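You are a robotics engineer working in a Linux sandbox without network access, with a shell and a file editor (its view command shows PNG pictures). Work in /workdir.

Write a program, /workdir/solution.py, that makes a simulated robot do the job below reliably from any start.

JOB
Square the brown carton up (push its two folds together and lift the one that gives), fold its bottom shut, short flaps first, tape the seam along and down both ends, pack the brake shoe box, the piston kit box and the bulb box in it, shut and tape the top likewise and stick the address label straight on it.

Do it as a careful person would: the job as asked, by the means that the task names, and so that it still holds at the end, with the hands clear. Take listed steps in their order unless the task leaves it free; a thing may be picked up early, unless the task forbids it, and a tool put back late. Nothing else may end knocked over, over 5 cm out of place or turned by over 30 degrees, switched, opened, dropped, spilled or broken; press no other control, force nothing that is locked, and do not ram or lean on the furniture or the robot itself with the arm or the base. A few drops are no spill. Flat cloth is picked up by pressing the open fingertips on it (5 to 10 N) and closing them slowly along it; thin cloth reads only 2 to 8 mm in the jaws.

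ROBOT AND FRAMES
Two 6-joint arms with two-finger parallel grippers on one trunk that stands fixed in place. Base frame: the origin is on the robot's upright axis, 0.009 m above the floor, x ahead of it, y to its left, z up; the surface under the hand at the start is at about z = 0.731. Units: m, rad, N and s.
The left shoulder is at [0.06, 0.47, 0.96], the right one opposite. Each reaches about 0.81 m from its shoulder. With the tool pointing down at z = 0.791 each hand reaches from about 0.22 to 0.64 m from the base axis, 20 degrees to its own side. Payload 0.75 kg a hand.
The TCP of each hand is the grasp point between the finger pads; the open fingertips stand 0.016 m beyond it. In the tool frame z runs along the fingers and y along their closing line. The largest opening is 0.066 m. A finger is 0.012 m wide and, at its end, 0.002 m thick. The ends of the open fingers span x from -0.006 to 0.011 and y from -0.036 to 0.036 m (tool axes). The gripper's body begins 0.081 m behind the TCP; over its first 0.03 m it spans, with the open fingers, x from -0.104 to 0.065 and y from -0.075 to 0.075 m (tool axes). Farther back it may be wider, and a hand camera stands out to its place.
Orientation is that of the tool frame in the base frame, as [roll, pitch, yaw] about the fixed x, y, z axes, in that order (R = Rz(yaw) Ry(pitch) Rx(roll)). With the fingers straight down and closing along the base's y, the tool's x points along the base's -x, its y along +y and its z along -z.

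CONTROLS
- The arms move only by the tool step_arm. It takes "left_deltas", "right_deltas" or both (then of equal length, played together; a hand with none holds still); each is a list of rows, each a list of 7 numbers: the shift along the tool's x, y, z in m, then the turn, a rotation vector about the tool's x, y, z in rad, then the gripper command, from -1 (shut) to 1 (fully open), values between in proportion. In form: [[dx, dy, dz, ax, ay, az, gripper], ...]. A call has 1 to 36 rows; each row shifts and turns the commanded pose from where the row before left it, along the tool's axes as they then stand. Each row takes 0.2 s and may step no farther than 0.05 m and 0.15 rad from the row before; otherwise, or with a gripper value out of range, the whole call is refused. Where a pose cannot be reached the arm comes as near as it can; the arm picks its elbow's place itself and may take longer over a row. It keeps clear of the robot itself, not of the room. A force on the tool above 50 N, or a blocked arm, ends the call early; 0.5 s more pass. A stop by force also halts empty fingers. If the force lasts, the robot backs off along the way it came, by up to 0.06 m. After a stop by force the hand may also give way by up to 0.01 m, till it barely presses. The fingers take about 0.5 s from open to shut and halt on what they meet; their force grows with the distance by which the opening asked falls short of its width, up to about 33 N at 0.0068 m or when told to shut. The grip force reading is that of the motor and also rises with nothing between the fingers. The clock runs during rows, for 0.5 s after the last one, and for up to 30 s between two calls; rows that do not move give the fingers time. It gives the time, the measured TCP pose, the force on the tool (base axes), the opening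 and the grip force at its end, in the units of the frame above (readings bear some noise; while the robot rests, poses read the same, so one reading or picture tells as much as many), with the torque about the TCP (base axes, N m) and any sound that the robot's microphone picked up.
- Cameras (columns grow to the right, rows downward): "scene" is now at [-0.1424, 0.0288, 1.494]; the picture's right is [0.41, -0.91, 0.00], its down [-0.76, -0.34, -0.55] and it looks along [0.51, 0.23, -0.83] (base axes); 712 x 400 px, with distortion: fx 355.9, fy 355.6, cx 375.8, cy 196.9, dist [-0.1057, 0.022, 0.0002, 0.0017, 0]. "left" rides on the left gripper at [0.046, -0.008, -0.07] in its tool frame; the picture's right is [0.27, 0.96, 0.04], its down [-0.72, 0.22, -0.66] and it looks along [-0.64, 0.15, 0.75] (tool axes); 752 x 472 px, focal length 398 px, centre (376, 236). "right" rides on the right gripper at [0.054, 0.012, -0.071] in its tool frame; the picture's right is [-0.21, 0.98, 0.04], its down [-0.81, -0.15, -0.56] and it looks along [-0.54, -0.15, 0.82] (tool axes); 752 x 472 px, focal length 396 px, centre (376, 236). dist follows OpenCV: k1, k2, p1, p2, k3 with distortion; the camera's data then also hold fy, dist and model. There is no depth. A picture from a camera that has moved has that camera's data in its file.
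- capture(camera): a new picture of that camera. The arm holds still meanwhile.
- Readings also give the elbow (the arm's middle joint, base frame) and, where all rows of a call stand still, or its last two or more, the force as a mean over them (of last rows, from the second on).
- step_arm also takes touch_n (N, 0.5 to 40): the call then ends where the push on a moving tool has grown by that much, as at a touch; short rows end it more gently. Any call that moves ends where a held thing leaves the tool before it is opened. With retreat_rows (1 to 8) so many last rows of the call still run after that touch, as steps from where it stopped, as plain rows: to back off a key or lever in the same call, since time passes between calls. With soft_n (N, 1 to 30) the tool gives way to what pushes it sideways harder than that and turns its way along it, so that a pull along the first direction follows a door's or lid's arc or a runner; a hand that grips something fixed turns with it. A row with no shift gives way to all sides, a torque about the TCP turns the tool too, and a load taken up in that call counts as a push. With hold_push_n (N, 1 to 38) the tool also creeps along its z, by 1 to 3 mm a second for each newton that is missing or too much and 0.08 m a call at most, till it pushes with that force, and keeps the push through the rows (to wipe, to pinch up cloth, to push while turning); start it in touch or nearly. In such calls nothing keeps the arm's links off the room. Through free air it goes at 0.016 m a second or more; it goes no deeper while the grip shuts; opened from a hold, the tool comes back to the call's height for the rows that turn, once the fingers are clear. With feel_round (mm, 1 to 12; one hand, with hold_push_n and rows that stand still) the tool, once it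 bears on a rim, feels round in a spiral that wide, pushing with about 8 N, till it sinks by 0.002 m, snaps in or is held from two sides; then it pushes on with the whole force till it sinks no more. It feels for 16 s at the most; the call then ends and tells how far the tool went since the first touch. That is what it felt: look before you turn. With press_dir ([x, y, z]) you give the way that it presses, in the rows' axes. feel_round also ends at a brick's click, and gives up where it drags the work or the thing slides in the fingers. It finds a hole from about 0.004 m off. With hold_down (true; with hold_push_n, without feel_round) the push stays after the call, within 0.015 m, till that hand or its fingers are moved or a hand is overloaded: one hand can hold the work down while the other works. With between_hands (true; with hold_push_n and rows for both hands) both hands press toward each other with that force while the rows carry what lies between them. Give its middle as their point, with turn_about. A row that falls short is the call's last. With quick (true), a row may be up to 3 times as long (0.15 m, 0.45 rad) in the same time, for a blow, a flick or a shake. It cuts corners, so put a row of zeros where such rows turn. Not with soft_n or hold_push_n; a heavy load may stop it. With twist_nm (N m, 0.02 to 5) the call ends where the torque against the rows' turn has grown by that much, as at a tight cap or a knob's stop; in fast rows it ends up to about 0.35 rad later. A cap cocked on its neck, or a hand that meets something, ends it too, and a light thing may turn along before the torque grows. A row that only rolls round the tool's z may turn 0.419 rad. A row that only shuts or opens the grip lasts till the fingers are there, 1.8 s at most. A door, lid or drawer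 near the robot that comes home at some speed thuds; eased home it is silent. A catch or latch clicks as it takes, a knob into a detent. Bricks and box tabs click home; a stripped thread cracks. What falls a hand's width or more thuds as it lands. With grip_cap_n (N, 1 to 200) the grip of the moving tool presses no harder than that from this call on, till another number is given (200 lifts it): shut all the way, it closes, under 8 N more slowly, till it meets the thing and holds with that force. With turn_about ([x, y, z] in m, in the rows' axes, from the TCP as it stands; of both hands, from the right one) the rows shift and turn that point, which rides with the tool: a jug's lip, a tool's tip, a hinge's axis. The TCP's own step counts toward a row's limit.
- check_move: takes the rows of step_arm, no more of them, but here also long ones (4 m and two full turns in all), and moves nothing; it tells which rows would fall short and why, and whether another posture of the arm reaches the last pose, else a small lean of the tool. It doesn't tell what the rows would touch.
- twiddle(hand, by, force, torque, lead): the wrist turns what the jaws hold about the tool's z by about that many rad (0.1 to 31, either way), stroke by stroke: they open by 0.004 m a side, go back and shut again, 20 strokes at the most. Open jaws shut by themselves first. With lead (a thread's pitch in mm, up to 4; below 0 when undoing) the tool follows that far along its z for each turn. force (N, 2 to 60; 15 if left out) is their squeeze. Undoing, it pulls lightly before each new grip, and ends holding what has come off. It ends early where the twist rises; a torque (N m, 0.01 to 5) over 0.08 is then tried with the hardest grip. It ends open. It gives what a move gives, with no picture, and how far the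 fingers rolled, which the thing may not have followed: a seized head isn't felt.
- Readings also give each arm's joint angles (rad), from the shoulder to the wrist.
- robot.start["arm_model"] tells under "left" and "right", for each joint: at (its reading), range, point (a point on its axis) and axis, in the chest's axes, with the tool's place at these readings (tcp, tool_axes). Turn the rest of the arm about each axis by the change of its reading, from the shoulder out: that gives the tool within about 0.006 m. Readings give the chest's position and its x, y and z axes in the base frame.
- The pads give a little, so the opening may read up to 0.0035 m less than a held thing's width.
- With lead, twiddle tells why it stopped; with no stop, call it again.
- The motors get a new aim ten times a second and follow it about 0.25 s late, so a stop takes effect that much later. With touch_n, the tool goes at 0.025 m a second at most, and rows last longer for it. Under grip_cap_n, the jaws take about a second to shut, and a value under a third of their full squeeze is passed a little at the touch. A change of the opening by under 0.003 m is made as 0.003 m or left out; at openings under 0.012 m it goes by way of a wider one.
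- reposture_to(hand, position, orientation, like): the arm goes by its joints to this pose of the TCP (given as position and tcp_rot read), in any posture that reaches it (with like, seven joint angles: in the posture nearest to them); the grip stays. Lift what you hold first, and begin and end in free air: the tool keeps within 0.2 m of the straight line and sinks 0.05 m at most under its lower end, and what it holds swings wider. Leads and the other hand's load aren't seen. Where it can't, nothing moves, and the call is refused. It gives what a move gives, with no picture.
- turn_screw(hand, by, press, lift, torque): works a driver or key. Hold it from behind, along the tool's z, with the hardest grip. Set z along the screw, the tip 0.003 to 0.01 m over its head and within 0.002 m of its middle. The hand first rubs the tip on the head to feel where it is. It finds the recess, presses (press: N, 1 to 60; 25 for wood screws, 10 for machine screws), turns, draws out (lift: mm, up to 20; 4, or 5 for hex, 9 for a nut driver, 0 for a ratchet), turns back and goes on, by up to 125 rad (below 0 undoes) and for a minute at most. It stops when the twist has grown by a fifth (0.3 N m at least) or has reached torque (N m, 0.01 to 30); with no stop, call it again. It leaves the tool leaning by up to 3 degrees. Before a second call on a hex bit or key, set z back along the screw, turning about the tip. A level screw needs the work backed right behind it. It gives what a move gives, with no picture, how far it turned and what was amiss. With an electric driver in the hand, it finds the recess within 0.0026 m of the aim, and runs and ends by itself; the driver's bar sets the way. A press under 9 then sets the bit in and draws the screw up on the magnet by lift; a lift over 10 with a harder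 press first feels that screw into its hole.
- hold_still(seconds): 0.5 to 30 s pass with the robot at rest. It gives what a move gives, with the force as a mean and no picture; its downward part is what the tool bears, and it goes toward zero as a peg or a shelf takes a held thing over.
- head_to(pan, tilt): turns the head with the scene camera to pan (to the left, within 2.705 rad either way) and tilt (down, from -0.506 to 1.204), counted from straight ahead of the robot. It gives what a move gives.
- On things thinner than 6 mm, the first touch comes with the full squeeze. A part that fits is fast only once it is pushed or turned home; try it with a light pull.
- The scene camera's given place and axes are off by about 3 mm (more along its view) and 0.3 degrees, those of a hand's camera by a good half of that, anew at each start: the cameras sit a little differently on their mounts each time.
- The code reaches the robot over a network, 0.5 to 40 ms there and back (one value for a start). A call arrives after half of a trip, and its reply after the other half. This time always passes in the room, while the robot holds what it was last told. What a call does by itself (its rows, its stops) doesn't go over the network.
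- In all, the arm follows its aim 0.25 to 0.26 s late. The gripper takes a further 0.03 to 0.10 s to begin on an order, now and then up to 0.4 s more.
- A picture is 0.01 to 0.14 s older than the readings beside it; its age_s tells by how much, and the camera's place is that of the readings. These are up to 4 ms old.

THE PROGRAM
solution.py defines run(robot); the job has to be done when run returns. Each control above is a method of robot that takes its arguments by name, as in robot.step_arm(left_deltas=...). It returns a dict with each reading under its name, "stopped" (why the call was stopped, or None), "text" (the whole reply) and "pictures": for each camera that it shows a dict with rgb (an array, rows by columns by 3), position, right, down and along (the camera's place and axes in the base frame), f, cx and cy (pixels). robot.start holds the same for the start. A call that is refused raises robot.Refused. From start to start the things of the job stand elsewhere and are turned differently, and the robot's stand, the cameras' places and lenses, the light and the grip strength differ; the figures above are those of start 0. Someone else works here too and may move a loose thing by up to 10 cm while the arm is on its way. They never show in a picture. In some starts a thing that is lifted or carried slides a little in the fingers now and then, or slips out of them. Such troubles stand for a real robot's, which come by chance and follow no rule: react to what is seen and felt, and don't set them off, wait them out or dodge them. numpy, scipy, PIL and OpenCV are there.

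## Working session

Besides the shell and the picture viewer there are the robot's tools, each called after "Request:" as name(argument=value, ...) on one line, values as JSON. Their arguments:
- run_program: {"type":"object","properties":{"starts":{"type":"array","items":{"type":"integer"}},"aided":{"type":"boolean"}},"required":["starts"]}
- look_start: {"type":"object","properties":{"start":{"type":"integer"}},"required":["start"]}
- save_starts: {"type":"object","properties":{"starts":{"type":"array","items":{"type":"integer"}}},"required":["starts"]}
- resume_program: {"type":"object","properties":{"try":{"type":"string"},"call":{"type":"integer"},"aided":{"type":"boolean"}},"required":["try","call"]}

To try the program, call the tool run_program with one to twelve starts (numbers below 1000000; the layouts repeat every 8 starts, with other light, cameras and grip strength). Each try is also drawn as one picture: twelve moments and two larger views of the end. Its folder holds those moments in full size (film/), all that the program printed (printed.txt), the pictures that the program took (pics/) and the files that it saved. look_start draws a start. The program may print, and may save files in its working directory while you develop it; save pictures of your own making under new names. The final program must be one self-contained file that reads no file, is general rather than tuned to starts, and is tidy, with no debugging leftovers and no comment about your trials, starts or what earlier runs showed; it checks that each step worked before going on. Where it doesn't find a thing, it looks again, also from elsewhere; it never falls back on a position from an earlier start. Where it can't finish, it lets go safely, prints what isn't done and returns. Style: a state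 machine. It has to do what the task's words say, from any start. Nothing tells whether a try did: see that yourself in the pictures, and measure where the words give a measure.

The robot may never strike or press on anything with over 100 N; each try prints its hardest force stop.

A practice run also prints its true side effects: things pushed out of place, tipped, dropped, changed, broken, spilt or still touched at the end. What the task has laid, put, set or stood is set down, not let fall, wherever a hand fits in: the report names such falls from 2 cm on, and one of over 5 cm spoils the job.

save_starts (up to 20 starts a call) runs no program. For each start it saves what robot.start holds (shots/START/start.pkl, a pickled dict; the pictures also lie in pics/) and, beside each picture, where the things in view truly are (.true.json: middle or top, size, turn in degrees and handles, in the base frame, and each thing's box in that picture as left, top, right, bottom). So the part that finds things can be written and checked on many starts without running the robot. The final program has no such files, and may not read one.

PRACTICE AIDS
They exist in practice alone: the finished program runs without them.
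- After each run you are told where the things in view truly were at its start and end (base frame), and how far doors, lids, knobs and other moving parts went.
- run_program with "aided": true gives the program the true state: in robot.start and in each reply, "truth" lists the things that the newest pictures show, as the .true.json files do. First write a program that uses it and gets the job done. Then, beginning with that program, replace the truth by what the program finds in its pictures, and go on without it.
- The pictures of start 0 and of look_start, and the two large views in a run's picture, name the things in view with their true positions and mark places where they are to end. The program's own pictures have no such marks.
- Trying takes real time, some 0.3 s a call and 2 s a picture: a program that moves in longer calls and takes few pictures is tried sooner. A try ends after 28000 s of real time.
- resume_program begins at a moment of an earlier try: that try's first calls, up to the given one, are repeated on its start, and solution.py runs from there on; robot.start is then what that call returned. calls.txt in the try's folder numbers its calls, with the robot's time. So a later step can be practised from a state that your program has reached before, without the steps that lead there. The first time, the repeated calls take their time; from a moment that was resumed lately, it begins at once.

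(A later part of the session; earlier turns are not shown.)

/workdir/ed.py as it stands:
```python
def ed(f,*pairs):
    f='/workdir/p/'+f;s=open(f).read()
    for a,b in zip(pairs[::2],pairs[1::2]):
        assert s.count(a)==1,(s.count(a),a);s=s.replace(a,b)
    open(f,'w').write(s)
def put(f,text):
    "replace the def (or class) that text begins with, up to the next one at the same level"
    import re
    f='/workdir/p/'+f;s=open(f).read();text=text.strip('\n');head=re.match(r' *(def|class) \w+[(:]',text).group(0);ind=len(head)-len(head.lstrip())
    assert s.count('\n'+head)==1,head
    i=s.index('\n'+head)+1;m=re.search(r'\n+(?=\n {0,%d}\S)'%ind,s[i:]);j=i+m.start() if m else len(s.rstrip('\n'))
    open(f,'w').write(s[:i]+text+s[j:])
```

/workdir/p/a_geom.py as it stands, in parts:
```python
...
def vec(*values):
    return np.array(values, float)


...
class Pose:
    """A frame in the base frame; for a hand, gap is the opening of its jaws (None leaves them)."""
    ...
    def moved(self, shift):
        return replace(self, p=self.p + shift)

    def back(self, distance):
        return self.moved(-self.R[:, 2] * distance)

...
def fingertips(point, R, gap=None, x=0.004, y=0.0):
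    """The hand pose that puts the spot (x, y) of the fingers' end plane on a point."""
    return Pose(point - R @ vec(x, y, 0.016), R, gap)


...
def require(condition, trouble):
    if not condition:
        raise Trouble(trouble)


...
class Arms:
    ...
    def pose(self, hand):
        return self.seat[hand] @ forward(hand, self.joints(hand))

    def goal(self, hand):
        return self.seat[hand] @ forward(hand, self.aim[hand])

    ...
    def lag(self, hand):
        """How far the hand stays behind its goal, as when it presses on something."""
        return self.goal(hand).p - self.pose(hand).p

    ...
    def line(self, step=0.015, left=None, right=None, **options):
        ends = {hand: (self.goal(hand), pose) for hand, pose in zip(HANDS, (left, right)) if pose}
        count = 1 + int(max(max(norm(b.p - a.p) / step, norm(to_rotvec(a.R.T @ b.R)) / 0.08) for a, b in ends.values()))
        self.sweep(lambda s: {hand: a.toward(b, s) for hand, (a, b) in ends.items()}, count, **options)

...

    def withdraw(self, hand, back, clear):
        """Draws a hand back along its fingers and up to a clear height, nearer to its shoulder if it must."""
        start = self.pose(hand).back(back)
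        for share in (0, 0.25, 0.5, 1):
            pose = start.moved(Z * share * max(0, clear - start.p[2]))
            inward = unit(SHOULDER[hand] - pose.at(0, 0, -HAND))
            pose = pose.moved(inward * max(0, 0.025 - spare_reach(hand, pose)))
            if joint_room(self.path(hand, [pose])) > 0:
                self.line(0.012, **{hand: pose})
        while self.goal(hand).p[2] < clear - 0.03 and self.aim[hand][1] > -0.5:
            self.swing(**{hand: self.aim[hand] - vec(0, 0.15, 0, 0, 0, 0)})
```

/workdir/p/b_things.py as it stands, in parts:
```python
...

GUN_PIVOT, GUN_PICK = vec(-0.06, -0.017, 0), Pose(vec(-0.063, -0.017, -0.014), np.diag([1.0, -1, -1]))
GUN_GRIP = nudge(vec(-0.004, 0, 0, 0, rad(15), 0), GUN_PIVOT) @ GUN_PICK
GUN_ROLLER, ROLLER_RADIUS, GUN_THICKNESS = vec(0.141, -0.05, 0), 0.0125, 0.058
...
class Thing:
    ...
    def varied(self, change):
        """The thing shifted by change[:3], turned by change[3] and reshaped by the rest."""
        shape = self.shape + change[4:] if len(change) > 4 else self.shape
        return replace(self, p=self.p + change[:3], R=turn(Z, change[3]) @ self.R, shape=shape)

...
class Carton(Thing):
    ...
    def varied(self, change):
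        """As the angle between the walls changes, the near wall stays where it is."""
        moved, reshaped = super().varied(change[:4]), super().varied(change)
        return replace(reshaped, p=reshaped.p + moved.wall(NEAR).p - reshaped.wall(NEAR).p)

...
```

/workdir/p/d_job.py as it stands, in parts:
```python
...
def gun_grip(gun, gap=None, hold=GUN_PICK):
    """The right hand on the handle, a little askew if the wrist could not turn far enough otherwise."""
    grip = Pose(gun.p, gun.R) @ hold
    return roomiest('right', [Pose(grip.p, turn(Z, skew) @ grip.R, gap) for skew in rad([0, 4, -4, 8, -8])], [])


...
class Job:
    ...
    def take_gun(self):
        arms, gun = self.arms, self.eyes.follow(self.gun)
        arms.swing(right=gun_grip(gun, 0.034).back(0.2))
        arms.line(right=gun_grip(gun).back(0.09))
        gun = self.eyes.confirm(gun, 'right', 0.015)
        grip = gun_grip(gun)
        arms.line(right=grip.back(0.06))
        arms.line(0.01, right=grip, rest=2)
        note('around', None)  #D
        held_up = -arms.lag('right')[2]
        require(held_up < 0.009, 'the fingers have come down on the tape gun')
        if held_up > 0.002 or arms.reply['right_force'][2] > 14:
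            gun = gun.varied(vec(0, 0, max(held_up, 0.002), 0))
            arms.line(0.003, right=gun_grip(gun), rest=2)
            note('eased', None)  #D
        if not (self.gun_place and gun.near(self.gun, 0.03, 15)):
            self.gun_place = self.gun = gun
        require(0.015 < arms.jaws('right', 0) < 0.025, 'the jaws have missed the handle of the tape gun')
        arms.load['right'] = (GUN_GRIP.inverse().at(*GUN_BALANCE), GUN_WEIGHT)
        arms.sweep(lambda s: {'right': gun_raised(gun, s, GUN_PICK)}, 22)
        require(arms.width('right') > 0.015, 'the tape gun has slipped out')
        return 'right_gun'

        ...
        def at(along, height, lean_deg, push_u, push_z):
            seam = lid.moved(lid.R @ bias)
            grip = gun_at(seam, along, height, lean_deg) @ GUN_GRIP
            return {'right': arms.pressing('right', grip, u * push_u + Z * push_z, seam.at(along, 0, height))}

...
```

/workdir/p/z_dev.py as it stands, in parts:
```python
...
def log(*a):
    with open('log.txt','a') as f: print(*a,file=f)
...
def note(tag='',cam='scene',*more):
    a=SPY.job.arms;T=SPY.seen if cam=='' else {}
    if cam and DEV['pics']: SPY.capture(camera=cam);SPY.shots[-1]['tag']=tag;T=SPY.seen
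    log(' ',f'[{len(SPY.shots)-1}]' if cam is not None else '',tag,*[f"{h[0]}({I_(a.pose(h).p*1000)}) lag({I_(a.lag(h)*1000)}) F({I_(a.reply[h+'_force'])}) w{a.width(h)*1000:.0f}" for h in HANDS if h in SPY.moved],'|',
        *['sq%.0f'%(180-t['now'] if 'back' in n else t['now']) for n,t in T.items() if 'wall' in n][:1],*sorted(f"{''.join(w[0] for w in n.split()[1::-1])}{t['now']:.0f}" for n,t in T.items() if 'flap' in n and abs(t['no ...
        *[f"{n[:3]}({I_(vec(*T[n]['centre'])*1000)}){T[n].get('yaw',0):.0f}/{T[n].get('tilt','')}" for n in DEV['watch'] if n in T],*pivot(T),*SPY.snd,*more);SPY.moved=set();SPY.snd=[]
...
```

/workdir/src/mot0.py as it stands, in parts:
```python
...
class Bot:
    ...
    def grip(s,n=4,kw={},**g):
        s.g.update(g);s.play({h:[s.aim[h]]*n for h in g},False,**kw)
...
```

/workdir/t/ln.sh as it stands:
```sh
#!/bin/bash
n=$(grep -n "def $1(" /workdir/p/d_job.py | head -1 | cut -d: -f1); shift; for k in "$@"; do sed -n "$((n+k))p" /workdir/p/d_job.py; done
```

```bash
cd /workdir && grep -E "aside|>" runs/145_start104/log.txt | sed 's/^ *//' | paste - - 
```

```text
aside 10 0.46	aside 5 0.45
aside -2 0.44	aside -2 0.44
aside -9 0.46	aside -9 0.41
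roll 146,-41>-1,-2,-3[145,3,-49 s3 yaw-0 w186 F-4,-7,4]	126,-43>0,-4,-4r[127,-2,-51 s2 yaw0 w186 F11,6,-15]
126,-40>0,-4,-4[127,-3,-49 s1 yaw0 w186 F9,6,-16]	126,-26>-1,-4,-6r[126,-9,-39 s-1 yaw0 w189 F11,6,-15]
126,-12>-1,-3,-5[126,-15,-25 s-3 yaw0 w186 F10,6,-15]	126,-3>-2,-3,-4[127,-16,-16 s-3 yaw0 w189 F10,6,-14]
130,32>-2,-2,0[136,-27,27 s-6 yaw0 w186 F6,10,-9]	103,32>-1,-1,1[104,10,34 s5 yaw0 w186 F2,12,-8]
101,12>2,-4,0r[104,5,13 s4 yaw0 w186 F0,1,9]	88,20>0,-4,1[89,4,22 s4 yaw0 w186 F0,2,-12]
86,12>1,-3,0r[89,5,13 s4 yaw-0 w186 F2,1,7]	75,12>3,0,0[78,-3,13 s1 yaw-1 w184 F2,-3,7]
50,12>4,5,-2r[56,-2,13 s0 yaw-1 w184 F3,-6,4]	0,12>5,13,-3rr[6,-6,13 s-3 yaw-1 w184 F4,-8,3]
-60,12>5,14,-3rr[-51,-8,13 s-4 yaw-1 w184 F6,-7,6]	-95,12>6,18,-3r[-85,-9,13 s-4 yaw-1 w184 F7,-6,6]
-111,12>5,17,-3[-102,-14,13 s-6 yaw-1 w184 F6,-6,7]	-108,14>-1,16,-3r[-112,14,12 s2 yaw-0 w186 F7,-9,-5]
-144,12>5,14,-7[-145,12,4 s2 yaw0 w186 F10,-8,-3]	-144,-5>4,19,-4[-145,23,-14 s3 yaw-0 w186 F12,-8,1]
-126,-9>7,21,0r[-126,16,-17 s0 yaw0 w189 F-17,10,-11]	-126,-11>8,20,-1r[-126,14,-22 s-0 yaw-0 w191 F-15,9,-10]
-126,-28>12,17,-2r[-127,-14,-47 s-8 yaw-1 w198 F-6,3,1]	-126,-37>12,16,-1[-126,-15,-60 s-7 yaw0 w200 F-9,4,0]
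-126,-37>16,14,-1s[-133,-15,-41 s-5 yaw-0 w198 F-11,10,-8]	
```

```bash
cd /workdir && cat > /tmp/e.py <<'E'
from ed import *
ed('b_things.py',"Pose(vec(-0.063, -0.017, -0.014)","Pose(vec(-0.063, -0.017, -0.0095)")
ed('d_job.py',"""        arms.line(0.01, right=grip, rest=2)
        note('around', None)  #D
        held_up = -arms.lag('right')[2]
        require(held_up < 0.009, 'the fingers have come down on the tape gun')
        if held_up > 0.002 or arms.reply['right_force'][2] > 14:
            gun = gun.varied(vec(0, 0, max(held_up, 0.002), 0))
            arms.line(0.003, right=gun_grip(gun), rest=2)
            note('eased', None)  #D
""","""        arms.line(0.01, right=grip.back(0.003), rest=2)
        higher = arms.feel_down('right', 5) + GUN_THICKNESS / 2 - gun.p[2]
        note('around', None, round(higher, 4))  #D
        require(abs(higher) < 0.009, 'the fingers have not come down on the table beside the tape gun')
        gun = gun.varied(vec(0, 0, higher, 0))
        arms.line(0.003, right=gun_grip(gun), rest=2)
        note('eased', None)  #D
""")
ed('a_geom.py','''    def withdraw(self''','''    def feel_down(self, hand, steps):
        """Lowers a hand by small steps till it stays behind, and gives the height of its fingertips."""
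        free_lag = self.lag(hand)[2]
        for _ in range(steps):
            self.line(0.004, rest=2, **{hand: self.goal(hand).moved(-Z * 0.003)})
            if self.lag(hand)[2] < free_lag - 0.002:
                break
        return self.pose(hand).at(0, 0, 0.016)[2]

    def withdraw(self''')
E
python3 - < /tmp/e.py; ./mk2 -r 144_start104 -i 9 -q -w roller -stop lift_gun
```

```text
resume 144_start104 call 161 take_gun
built 1959 lines
```

Request:
resume_program(try="144_start104", call=161, aided=true)

```text
start 104: the program ran to its end; ended at 441 s after 94 calls; force stops 0; side effects: pa carton back bottom is still touched; pa gun is still touched; picture: runs/146_start104/film.png
truly, at the start (base frame, m): brown carton middle [0.451, -0.077, 0.733], turned -102.0 degrees; brake shoe box middle [0.369, 0.165, 0.751], turned -101.0 degrees; brown carton inside top [0.407, -0.068, 0.81], turned -102.0 degrees; piston kit box middle [0.481, 0.194, 0.752], turned -119.0 degrees; bulb box middle [0.538, 0.12, 0.749], turned -104.0 degrees; address label middle [0.648, 0.126, 0.806], turned -102.0 degrees; brown carton back bottom flap middle [0.333, -0.205, 0.742], turned to 0.0 degrees (shut 90.0, open 0.0); brown carton front bottom flap middle [0.364, -0.059, 0.733], turned to 0.0 degrees (shut 90.0, open 0.0); brown carton back wall middle [0.42, -0.224, 0.742], turned to 178.0 degrees (shut 90.0, open 0.0); brown carton left bottom flap middle [0.375, -0.025, 0.74], turned to 0.0 degrees (shut 90.0, open 0.0); brown carton left wall middle [0.459, -0.043, 0.74], turned to 2.0 degrees (shut 90.0, open 0.0); brown carton back top flap middle [0.506, -0.243, 0.742], turned to 0.0 degrees (shut 90.0, open 0.0); brown carton front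 top flap middle [0.538, -0.096, 0.733], turned to 0.0 degrees (shut 90.0, open 0.0); brown carton left top flap middle [0.542, -0.061, 0.74], turned to 0.0 degrees (shut 90.0, open 0.0); label feeder middle [0.674, 0.12, 0.769], turned -102.0 degrees; red tape gun middle [0.403, -0.457, 0.76], turned -69.0 degrees
truly, at the end (base frame, m): brown carton middle [0.328, -0.157, 0.858], turned -55.0 degrees; brake shoe box middle [0.369, 0.165, 0.751], turned -101.0 degrees; brown carton inside top [0.391, -0.113, 0.902], turned -55.0 degrees; piston kit box middle [0.481, 0.194, 0.752], turned -119.0 degrees; bulb box middle [0.538, 0.12, 0.749], turned -104.0 degrees; address label middle [0.648, 0.126, 0.806], turned -102.0 degrees; brown carton left bottom flap middle [0.348, -0.053, 0.904], turned to 90.0 degrees (shut 90.0, open 0.0); brown carton back bottom flap middle [0.422, -0.091, 0.908], turned to 90.3 degrees (shut 90.0, open 0.0); red tape gun middle [0.301, 0.007, 1.014], turned -53.0 degrees; brown carton back wall middle [0.454, -0.069, 0.858], turned to 90.1 degrees (shut 90.0, open 0.0); brown carton left wall middle [0.327, -0.022, 0.858], turned to 89.9 degrees (shut 90.0, open 0.0); brown carton front bottom flap middle [0.359, -0.135, 0.908], turned to 90.2 degrees (shut 90.0, open 0.0); brown carton right bottom flap middle [0.433, -0.173, 0.904], turned to 90.0 degrees (shut 90.0, open 0.0); brown carton left top flap middle [0.327, -0.022, 0.773], turned to -0.0 degrees (shut 90.0, open 0.0); brown carton right wall middle [0.455, -0.205, 0.858], turned to 89.9 degrees (shut 90.0, open 0.0); brown carton front top flap middle [0.329, -0.157, 0.769], turned to 1.9 degrees (shut 90.0, open 0.0)
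truly, parts that move: brown carton back bottom flap turns from 90 (shut) to 0 (open) degrees: 0 at the start, -0.2 to 90.3 on the way, 90.3 at the end; brown carton front bottom flap turns from 90 (shut) to 0 (open) degrees: 0 at the start, 0 to 90.3 on the way, 90.2 at the end; brown carton back wall turns from 90 (shut) to 0 (open) degrees: 178 at the start, 45 to 178 on the way, 90.1 at the end; brown carton left bottom flap turns from 90 (shut) to 0 (open) degrees: 0 at the start, -0.2 to 127.9 on the way, 90 at the end; brown carton left wall turns from 90 (shut) to 0 (open) degrees: 2 at the start, 2 to 135 on the way, 89.9 at the end; brown carton back top flap turns from 90 (shut) to 0 (open) degrees: 0 at the start, -1.5 to 2.5 on the way, -1.5 at the end; brown carton front top flap turns from 90 (shut) to 0 (open) degrees: 0 at the start, -1 to 3 on the way, 1.9 at the end; brown carton left top flap turns from 90 (shut) to 0 (open) degrees: 0 at the start, 0 to 0 on the way, -0 at the end
```

```bash
cd /workdir && cat > LT <<'E'
#!/bin/bash
# true roller track of a -w roller run
f=runs/$1*/log.txt
grep -E "around|eased|beside|righted|TROUBLE|Error" $f | sed -E 's/\| sq.*droop[-0-9]+ c/c/; s/ h-?[0-9]+,[^ ]*//' | cut -c1-150; grep aside $f | awk '{printf "%s ",$2}'; echo
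grep -E "[0-9]>" $f | sed -E 's/^ *(roll)? *//; s/ yaw-?[0-9]+//; s/ F[-0-9,]+\]/]/' | paste - - -
E
chmod +x LT; ./LT 146
```

```text
   around r(370,-402,749) lag(-1,-2,-5) F(-9,-2,18) w34 | 0.0021
   eased r(369,-402,752) lag(-1,-2,1) F(6,2,-7) w34 |
  [2] beside r(437,-249,1058) lag(0,1,0) F(15,3,0) w20 | c61,-16,32 droop43 tcp(-66.3,-18.5) w19.6
  [2] righted r(434,-249,1069) lag(0,1,1) F(1,0,-1) w19 | c64,-11,-33 droop-14 tcp(-70.1,-16.5) w18.6
6 10 -1 -3 -4 -9 
146,-41>0,0,-1[145,1,-46 s2 w189]	126,-43>2,1,-2r[127,0,-49 s2 w189]	126,-40>2,0,-3[126,-1,-49 s2 w189]
126,-26>0,-1,-5r[127,-9,-37 s-1 w189]	126,-12>0,-1,-6[126,-9,-25 s-1 w189]	126,-3>0,-1,-4r[126,-9,-15 s-1 w191]
130,32>1,0,-2[135,-6,26 s0 w191]	103,32>0,2,0[99,8,31 s5 w186]	101,12>3,-3,2r[101,-3,14 s4 w186]
88,20>1,-7,3[86,-7,22 s3 w186]	86,12>1,-6,2r[83,-3,13 s3 w186]	75,12>5,-4,1[76,-9,13 s2 w186]
50,12>6,1,0r[53,-14,12 s-1 w186]	0,12>6,8,-1r[3,-14,13 s-2 w186]	-60,12>7,9,-1rr[-57,-15,13 s-3 w186]
-95,12>9,12,-1r[-89,-15,14 s-3 w186]	-114,12>-1,8,-10r[-122,-14,4 s-3 w186]	-115,14>1,10,0[-123,-5,13 s-0 w186]
-144,12>3,10,-5[-148,-6,4 s-0 w186]	-144,-5>5,14,-1[-144,5,-12 s0 w186]	-126,-9>6,13,-1r[-127,-3,-22 s-2 w191]
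-126,-8>6,12,1[-127,-3,-21 s-2 w191]	-126,-28>9,10,-3r[-127,-2,-50 s-1 w198]	-126,-37>9,10,-1[-126,-0,-57 s-0 w200]
-126,-37>15,11,-1[-135,-2,-44 s1 w198]		
```

```bash
cd /workdir && cat > t/ay.py <<'E'
import re,glob,sys
for d in sorted(sum([glob.glob(f'/workdir/runs/{r}_*') for r in sys.argv[1:]],[])):
    o=[]
    for b in re.findall(r'== \d+ tape call.*?(?=\n==)',open(d+'/log.txt').read(),re.S):
        a=[int(x) for x in re.findall(r'aside (-?\d+)',b)];k=re.findall(r'(-?\d+),-?\d+>-?\d+,(-?\d+),(-?\d+)',b)
        if len(a)==6 and len(k)>15: o.append(' '.join(str(x) for x in [a[0]]+[x-int(y[1]) for x,y in zip(a[1:],[k[7],k[9],k[10],k[11],k[12]])]))
    print(d[-3:],' | '.join(o))
E
python3 t/ay.py 144 140 | paste - -; grep -n "ROLLER_DRIFT" p/*.py; sed -n '/^def roller_aside/,/^def tape_runs/p' p/c_eyes.py; python3 t/v.py -r 144_start113 -i=112,119 -n 2 -s 0.6
```

```text
102 2 2 0 0 -3 -4 | 10 6 5 1 1 2	103 1 8 11 9 9 9 | 2 -6 -5 -7 -7 -6
104 23 2 -1 -3 -7 -12 | 19 16 8 7 1 -11 | 19 16 10 8 3 -9	105 2 2 3 2 0 -1 | 18 13 12 13 16 17
106 1 -4 -6 -8 -9 -11	107 3 4 5 4 4 4 | 4 1 2 3 2 1
108 -3 1 2 -1 -1 -2 | -1 -2 -2 -3 -5 -4	109 2 3 1 1 -3 -2 | 0 0 0 0 -3 -2
110 	111 1 1 4 3 2 3 | 0 0 0 -1 -1 0
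101 15 10 9 6 3 -4 | 9 1 -2 -4 -7 -10	104 10 3 1 0 -5 -10 | 5 3 2 -1 -8 -15 | 7 4 3 0 -4 -10 | 15 3 1 -1 -8 -15 | 6 4 3 -1 -5 -8
106 0 -2 -4 -7 -8 -9 | 1 4 1 -2 -7 -8	110 -1 0 -2 -3 -4 -6 | 7 -4 -5 -7 -7 -7
112 3 3 3 3 2 2 | 1 -1 -1 -1 -2 -1	113 4 -1 -2 -2 -7 -8 | 5 -2 -4 -7 -10 -11
114 5 2 2 1 -3 -3 | 1 -2 -1 -2 -4 -4	115 3 3 2 1 0 -1 | 0 -2 -1 -1 -3 -2
116 9 9 7 5 1 -8 | 12 4 -1 -2 -10 -16	119 2 1 -1 -2 -5 -5 | 0 -7 -9 -10 -14 -13
t51 6 11 11 11 10 5 | 3 -3 -1 -4 -5 -7	t52 8 9 9 6 1 -6 | 7 11 8 6 2 -7 | 6 8 7 4 0 -8 | 6 -3 -3 -6 -10 -11
p/d_job.py:16:SQUEEZE, CROSSING, MOST_DROOP_DEG, ROLLER_DRIFT = 13, 0.23, 50, 0.005
p/d_job.py:676:        bias[1] = ROLLER_DRIFT - 0.7 * miss - 0.3 * askew
p/d_job.py:698:            bias[1] += ROLLER_DRIFT / 3
def roller_aside(view, middle, axis):
    """How far to the side of its place the roller is seen, by the tape that runs over it; None if it is not seen."""
    face = middle + ROLLER_RADIUS * axes(axis, view.camera.p - middle)[:, 0]
    paleness = view.paleness(face + np.outer(np.arange(-64, 65) / 1000, axis))
    paleness = np.clip(paleness / np.percentile(paleness, 22), 1, 1.5)
    contrast = np.convolve(paleness, np.r_[[0.1] * 5, [-1 / 49] * 49, [0.1] * 5], 'valid')
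    aside = np.average(np.arange(-35, 36) / 1000, weights=np.maximum(contrast - contrast.max() + 0.1, 0))
    log('  aside', round(aside * 1000), round(contrast.max(), 2))  #D
    return aside if contrast.max() > 0.15 else None


def tape_runs(view, start, end, across):
```

View /workdir/t/a.png

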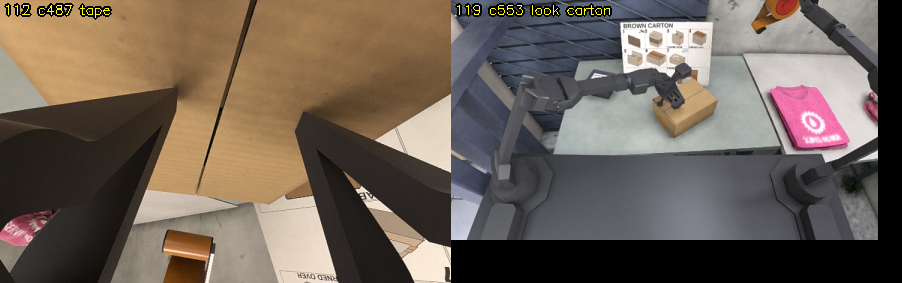

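```bash
cd /workdir && grep -n "def \|^class " p/d_job.py | head -120 && wc -l p/*.py
```

```text
25:def clamp(middle, yaw, roll_deg, dips_deg, clearance, gap=0.043):
36:def pinch(carton, hand, side, angle_deg, gap=None):
44:def on_edge(flap, R):
49:def on_near_flap(carton, angle_deg, off=0.0):
54:def on_far_flap(carton, angle_deg, off=0.0, gap=0.0, lean_deg=14):
61:def gun_grip(gun, gap=None, hold=GUN_PICK):
67:def gun_raised(gun, share, hold):
73:def gun_at(lid, along, height, lean_deg):
80:def gun_beside(carton, droop, off=0.0, up=0.0):
86:def steepest_lean(lid, height, misreading):
88:    def margin(lean_deg):
96:def steady(lid, up):
102:def on_label(lid, along, up=0.0):
106:def viewing(hand, target, aside_deg, dip_deg, roll_deg, away):
113:def box_grip(box, way, lean_deg, from_end, bite, dip_deg):
123:def best_box_grip(box, blocks):
128:    def margin(manner):
136:def behind_box(box, way, across, aside_deg, dip_deg):
142:def box_slot(carton, slot, box, height):
151:class Job:
154:    def __init__(self, robot):
164:    def run(self):
177:    def recover(self):
196:    def let_go(self):
208:    def give_up(self):
214:    def look(self):
218:    def inspect(self, hand, thing, away=0.24):
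224:    def rests_on(self, hand, pose):
228:    def held_gun(self):
232:    def label_lies(self, within, within_deg):
238:    def blocks(self, but=None):
241:    def slide_room(self, box, goal):
248:    def survey(self):
271:    def square(self):
278:        def at_fold(hand, along, height, tilt_deg, aside, gap):
288:        def left(angle_deg, slide, off=0.0, up=0.0):
294:        def right(angle_deg, slide, off=0.0, up=0.0):
301:        def margin(slide):
308:        def opened(angle_deg, share=1.0, hands=HANDS, behind=0.0):
351:    def check_square(self):
357:    def stand(self):
361:    def true_up(self):
365:        def hands(clearance, up=0.0):
381:    def work_needs(self, carton):
388:    def free_place(self, carton, place, needs):
395:        def merit(change):
406:    def carry(self, place, first, last, needs=lambda carton: []):
419:        def hands(s, clearance, lift=0.0, squeeze=0):
451:    def turn_away(self):
464:    def fold_short(self):
469:        def push(angle_deg, force=0.0, off=0.0):
494:    def fold_far(self):
499:        def hold(up):
503:        def roll(a, b):
524:    def fold_near(self):
529:        def push(angle_deg, share=0.0, off=0.0):
552:    def hold_flaps(self):
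556:        def push(s, force, off=0.0):
583:    def take_gun(self):
605:    def swing_gun(self, *poses):
617:    def right_gun(self):
633:    def tape(self):
640:        def at(along, height, lean_deg, push_u, push_z):
645:        def roller():
648:        def roll(*key, step=0.005, rest=1, feel=None):
657:        def first_lean(height):
661:        def aside():
664:        def hang(per_opening):
668:        def press_left_end(height):
717:    def lift_gun(self):
728:    def put_gun(self):
741:    def check_tape(self):
752:    def tip_over(self):
757:    def set_upright(self):
758:        def needs(carton):
767:    def pick_box(self):
797:    def free_box(self):
802:        def pushed(by):
808:        def merit(by, *manner):
827:    def fetch_box(self):
832:        def merit(goal):
845:    def place_box(self):
850:        def move(a, b, count, rest=1):
853:        def check(most_lag):
874:    def check_box(self):
882:    def shift(self):
887:    def next_fold(self):
892:    def check_place(self):
897:    def take_label(self):
915:    def lay_label(self):
920:        def left(angle_deg, gap=0.0):
938:    def rub_label(self):
949:    def check_label(self):
953:    def find_label(self):
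961:def run(robot):
   345 p/a_geom.py
   215 p/b_things.py
   350 p/c_eyes.py
   962 p/d_job.py
    85 p/z_dev.py
  1957 total
```

```bash
cd /workdir && sed -n 1,105p p/d_job.py
```

```text
# ---------------------------------------------------------------- the job

PARK = {hand: Pose(vec(0.33, -0.35 * SIDE[hand], 1.12), axes(-Z, -X)) for hand in HANDS}
VIEWPOINTS = ((0, 55, 0, 0.36), (-35, 55, 10, 0.3), (-30, 65, 80, 0.3), (0, 75, 130, 0.3), (20, 60, 60, 0.22), (35, 55, -10, 0.3),
              (30, 65, -80, 0.3), (0, 75, -130, 0.3), (-20, 60, -60, 0.22))
STAND_PLACE = ((0.395, 0.021), (-0.115, 0.03), (rad(-59), 0.05))
FOLDING_DRIFT = vec(0.002, -0.005, 0, rad(3))
WORK_PLACE = ((0.4, 0.018), (-0.12, 0.03), (rad(-59), 0.03))
REST_PLACE = ((0.38, 0.05), (-0.08, 0.08), (rad(-75), 0.2))
PACK_PLACE = ((0.35, 0.05), (-0.04, 0.06), (rad(-90), 0.17))
FOLD_SPANS = ((0, 0.053), (0.01, 0.036), (-0.01, 0.036), (0.018, 0.02), (-0.018, 0.02))
SHIFTING = (0, 13, 13, 0.033), (0, 13, 13, 0)
GUN_ALOFT = rad([0, 0, 70, 0, 110])
WRIST_FLIP = rad([[4, 8, 65, 111, 107, -68], [4, 8, 65, 90, 12, -91], [4, 8, 65, 90, -12, -91], [10, -5, 96, 27, -17, -27]])
CREASED = (48, 87, 40, 87)
SQUEEZE, CROSSING, MOST_DROOP_DEG, ROLLER_DRIFT = 13, 0.23, 50, 0.005
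GUN_SPARE = 0.088  # with less reach to spare, the shoulder cannot lift the tape gun
STEPS = ('square the carton up', 'shut and tape the bottom', 'pack the boxes', 'shut and tape the top', 'stick the label on')
SHUTTING = ('true_up', 'fold_short', 'fold_far', 'fold_near', 'hold_flaps', 'take_gun', 'right_gun', 'tape', 'check_tape')
PACKING = ('pick_box', 'free_box', 'fetch_box', 'place_box')
STEP_BACK = {**dict.fromkeys(SHUTTING, 'check_place'), 'square': 'check_square', 'lift_gun': 'check_tape', 'put_gun': 'check_tape',
             **dict.fromkeys(PACKING, 'check_box'), 'lay_label': 'find_label', 'check_label': 'find_label'}


def clamp(middle, yaw, roll_deg, dips_deg, clearance, gap=0.043):
    """Both hands' fingertips on the end walls; they hold only while the dips stay under about 16 degrees."""
    along = level(yaw)
    up, poses = turn(along, rad(roll_deg)) @ Z, {}
    for hand, dip in zip(HANDS, rad(dips_deg)):
        inward = -SIDE[hand] * along
        spot = middle - inward * (LENGTH / 2 + CARD + clearance + 0.006 * abs(sin(dip)))
        poses[hand] = fingertips(spot, axes(inward * cos(dip) - up * sin(dip), -up), gap)
    return poses


def pinch(carton, hand, side, angle_deg, gap=None):
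    """The hand at its own end of a long flap that stands at that angle."""
    flap = carton.flap(side, rad(angle_deg))
    inward = -SIDE[hand] * carton.R[:, 0]
    R = axes(inward * cos(rad(22)) - flap.R[:, 2] * sin(rad(22)), -flap.R[:, 2])
    return fingertips(flap.at(0, 0, 0.048) - inward * (LENGTH / 2 - 0.022), R, gap)


def on_edge(flap, R):
    """The shut hand with the back of its lower finger on a flap's edge."""
    return Pose(flap.at(0, -CARD / 2, FLAP) + R @ vec(0.007, 0.0065 * np.sign(R[2, 1]), -0.003), R, 0)


def on_near_flap(carton, angle_deg, off=0.0):
    R = axes(dipped(carton.R[:, 1], 45 + angle_deg / 7), -carton.R[:, 0])
    return fingertips(carton.flap(NEAR, rad(angle_deg)).at(0.026, -CARD / 2 - off, 0.056), R, 0)


def on_far_flap(carton, angle_deg, off=0.0, gap=0.0, lean_deg=14):
    """The left hand's far finger on the far flap; as the jaws open, the other one passes over the seam."""
    u, flap = carton.R[:, 0], carton.flap(FAR, rad(angle_deg))
    R = turn(u, rad(-lean_deg)) @ axes(dipped(u, 62), -Z)
    return fingertips(flap.at(0.05, -CARD / 2 - off, 0.049), R, gap, x=0.009, y=gap / 2 + 0.001)


def gun_grip(gun, gap=None, hold=GUN_PICK):
    """The right hand on the handle, a little askew if the wrist could not turn far enough otherwise."""
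    grip = Pose(gun.p, gun.R) @ hold
    return roomiest('right', [Pose(grip.p, turn(Z, skew) @ grip.R, gap) for skew in rad([0, 4, -4, 8, -8])], [])


def gun_raised(gun, share, hold):
    """The way up from the table: an arc about the gun's head, which may stay down as it swivels in the jaws, then straight on."""
    angle, arm = min(1.6 * share ** 2, rad(MOST_DROOP_DEG)), GUN_ROLLER[0] - GUN_PIVOT[0]
    return gun_grip(gun, None, hold).moved(arm * (gun.R[:, 0] * (1 - cos(angle)) + Z * (sin(angle) + 1.6 * share ** 2 - angle)))


def gun_at(lid, along, height, lean_deg):
    """The gun's pose for a place of the roller, leaning the way it travels; at steep leans it tilts to keep the wrist off the deck."""
    lid = lid @ nudge(vec(0, 0, 0, -rad(np.interp(lean_deg, [50, 70], [0, 6])), 0, 0), -Z * 0.035)
    R = lid.R @ turn(Y, -rad(lean_deg)) @ np.column_stack([-Z, X, -Y])
    return Pose(lid.at(along, 0, height) - R @ GUN_ROLLER, R)


def gun_beside(carton, droop, off=0.0, up=0.0):
    """The right hand with the gun's side against the carton's right end, if the gun droops by that share of the most it can."""
    wall = Pose(carton.at(LENGTH / 2 + CARD + GUN_THICKNESS / 2 + off, -0.04, 0), turn(Z, rad(84)) @ carton.R)
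    return gun_at(wall, 0, up, 10) @ swivel(-rad(MOST_DROOP_DEG + 15) * droop) @ GUN_GRIP


def steepest_lean(lid, height, misreading):
    """The farther the handle leans at the left end, the less the roller's push pries the jaws open."""
    def margin(lean_deg):
        pose = gun_at(lid, -LENGTH / 2 - CARD - ROLLER_RADIUS, height, lean_deg) @ GUN_GRIP
        off_deck = [room('right', hand.moved(-lid.R[:, 0] * 0.017), []) for hand in (pose, pose @ misreading)]
        return min(0.005, *off_deck, spare_reach('right', pose) - GUN_SPARE)

    return max(range(86, 58, -2), key=margin)


def steady(lid, up):
    """The left hand near the lid's far corner, out of the gun's way."""
    away = lid.R @ level(rad(126))
    return fingertips(lid.at(-0.065, 0.054, up), axes(dipped(-away, 48), np.cross(Z, away)), 0)


def on_label(lid, along, up=0.0):
    return fingertips(lid.at(along, 0, up), axes(dipped(-lid.R[:, 0], 64), -Z), 0.04, x=0.009)
```

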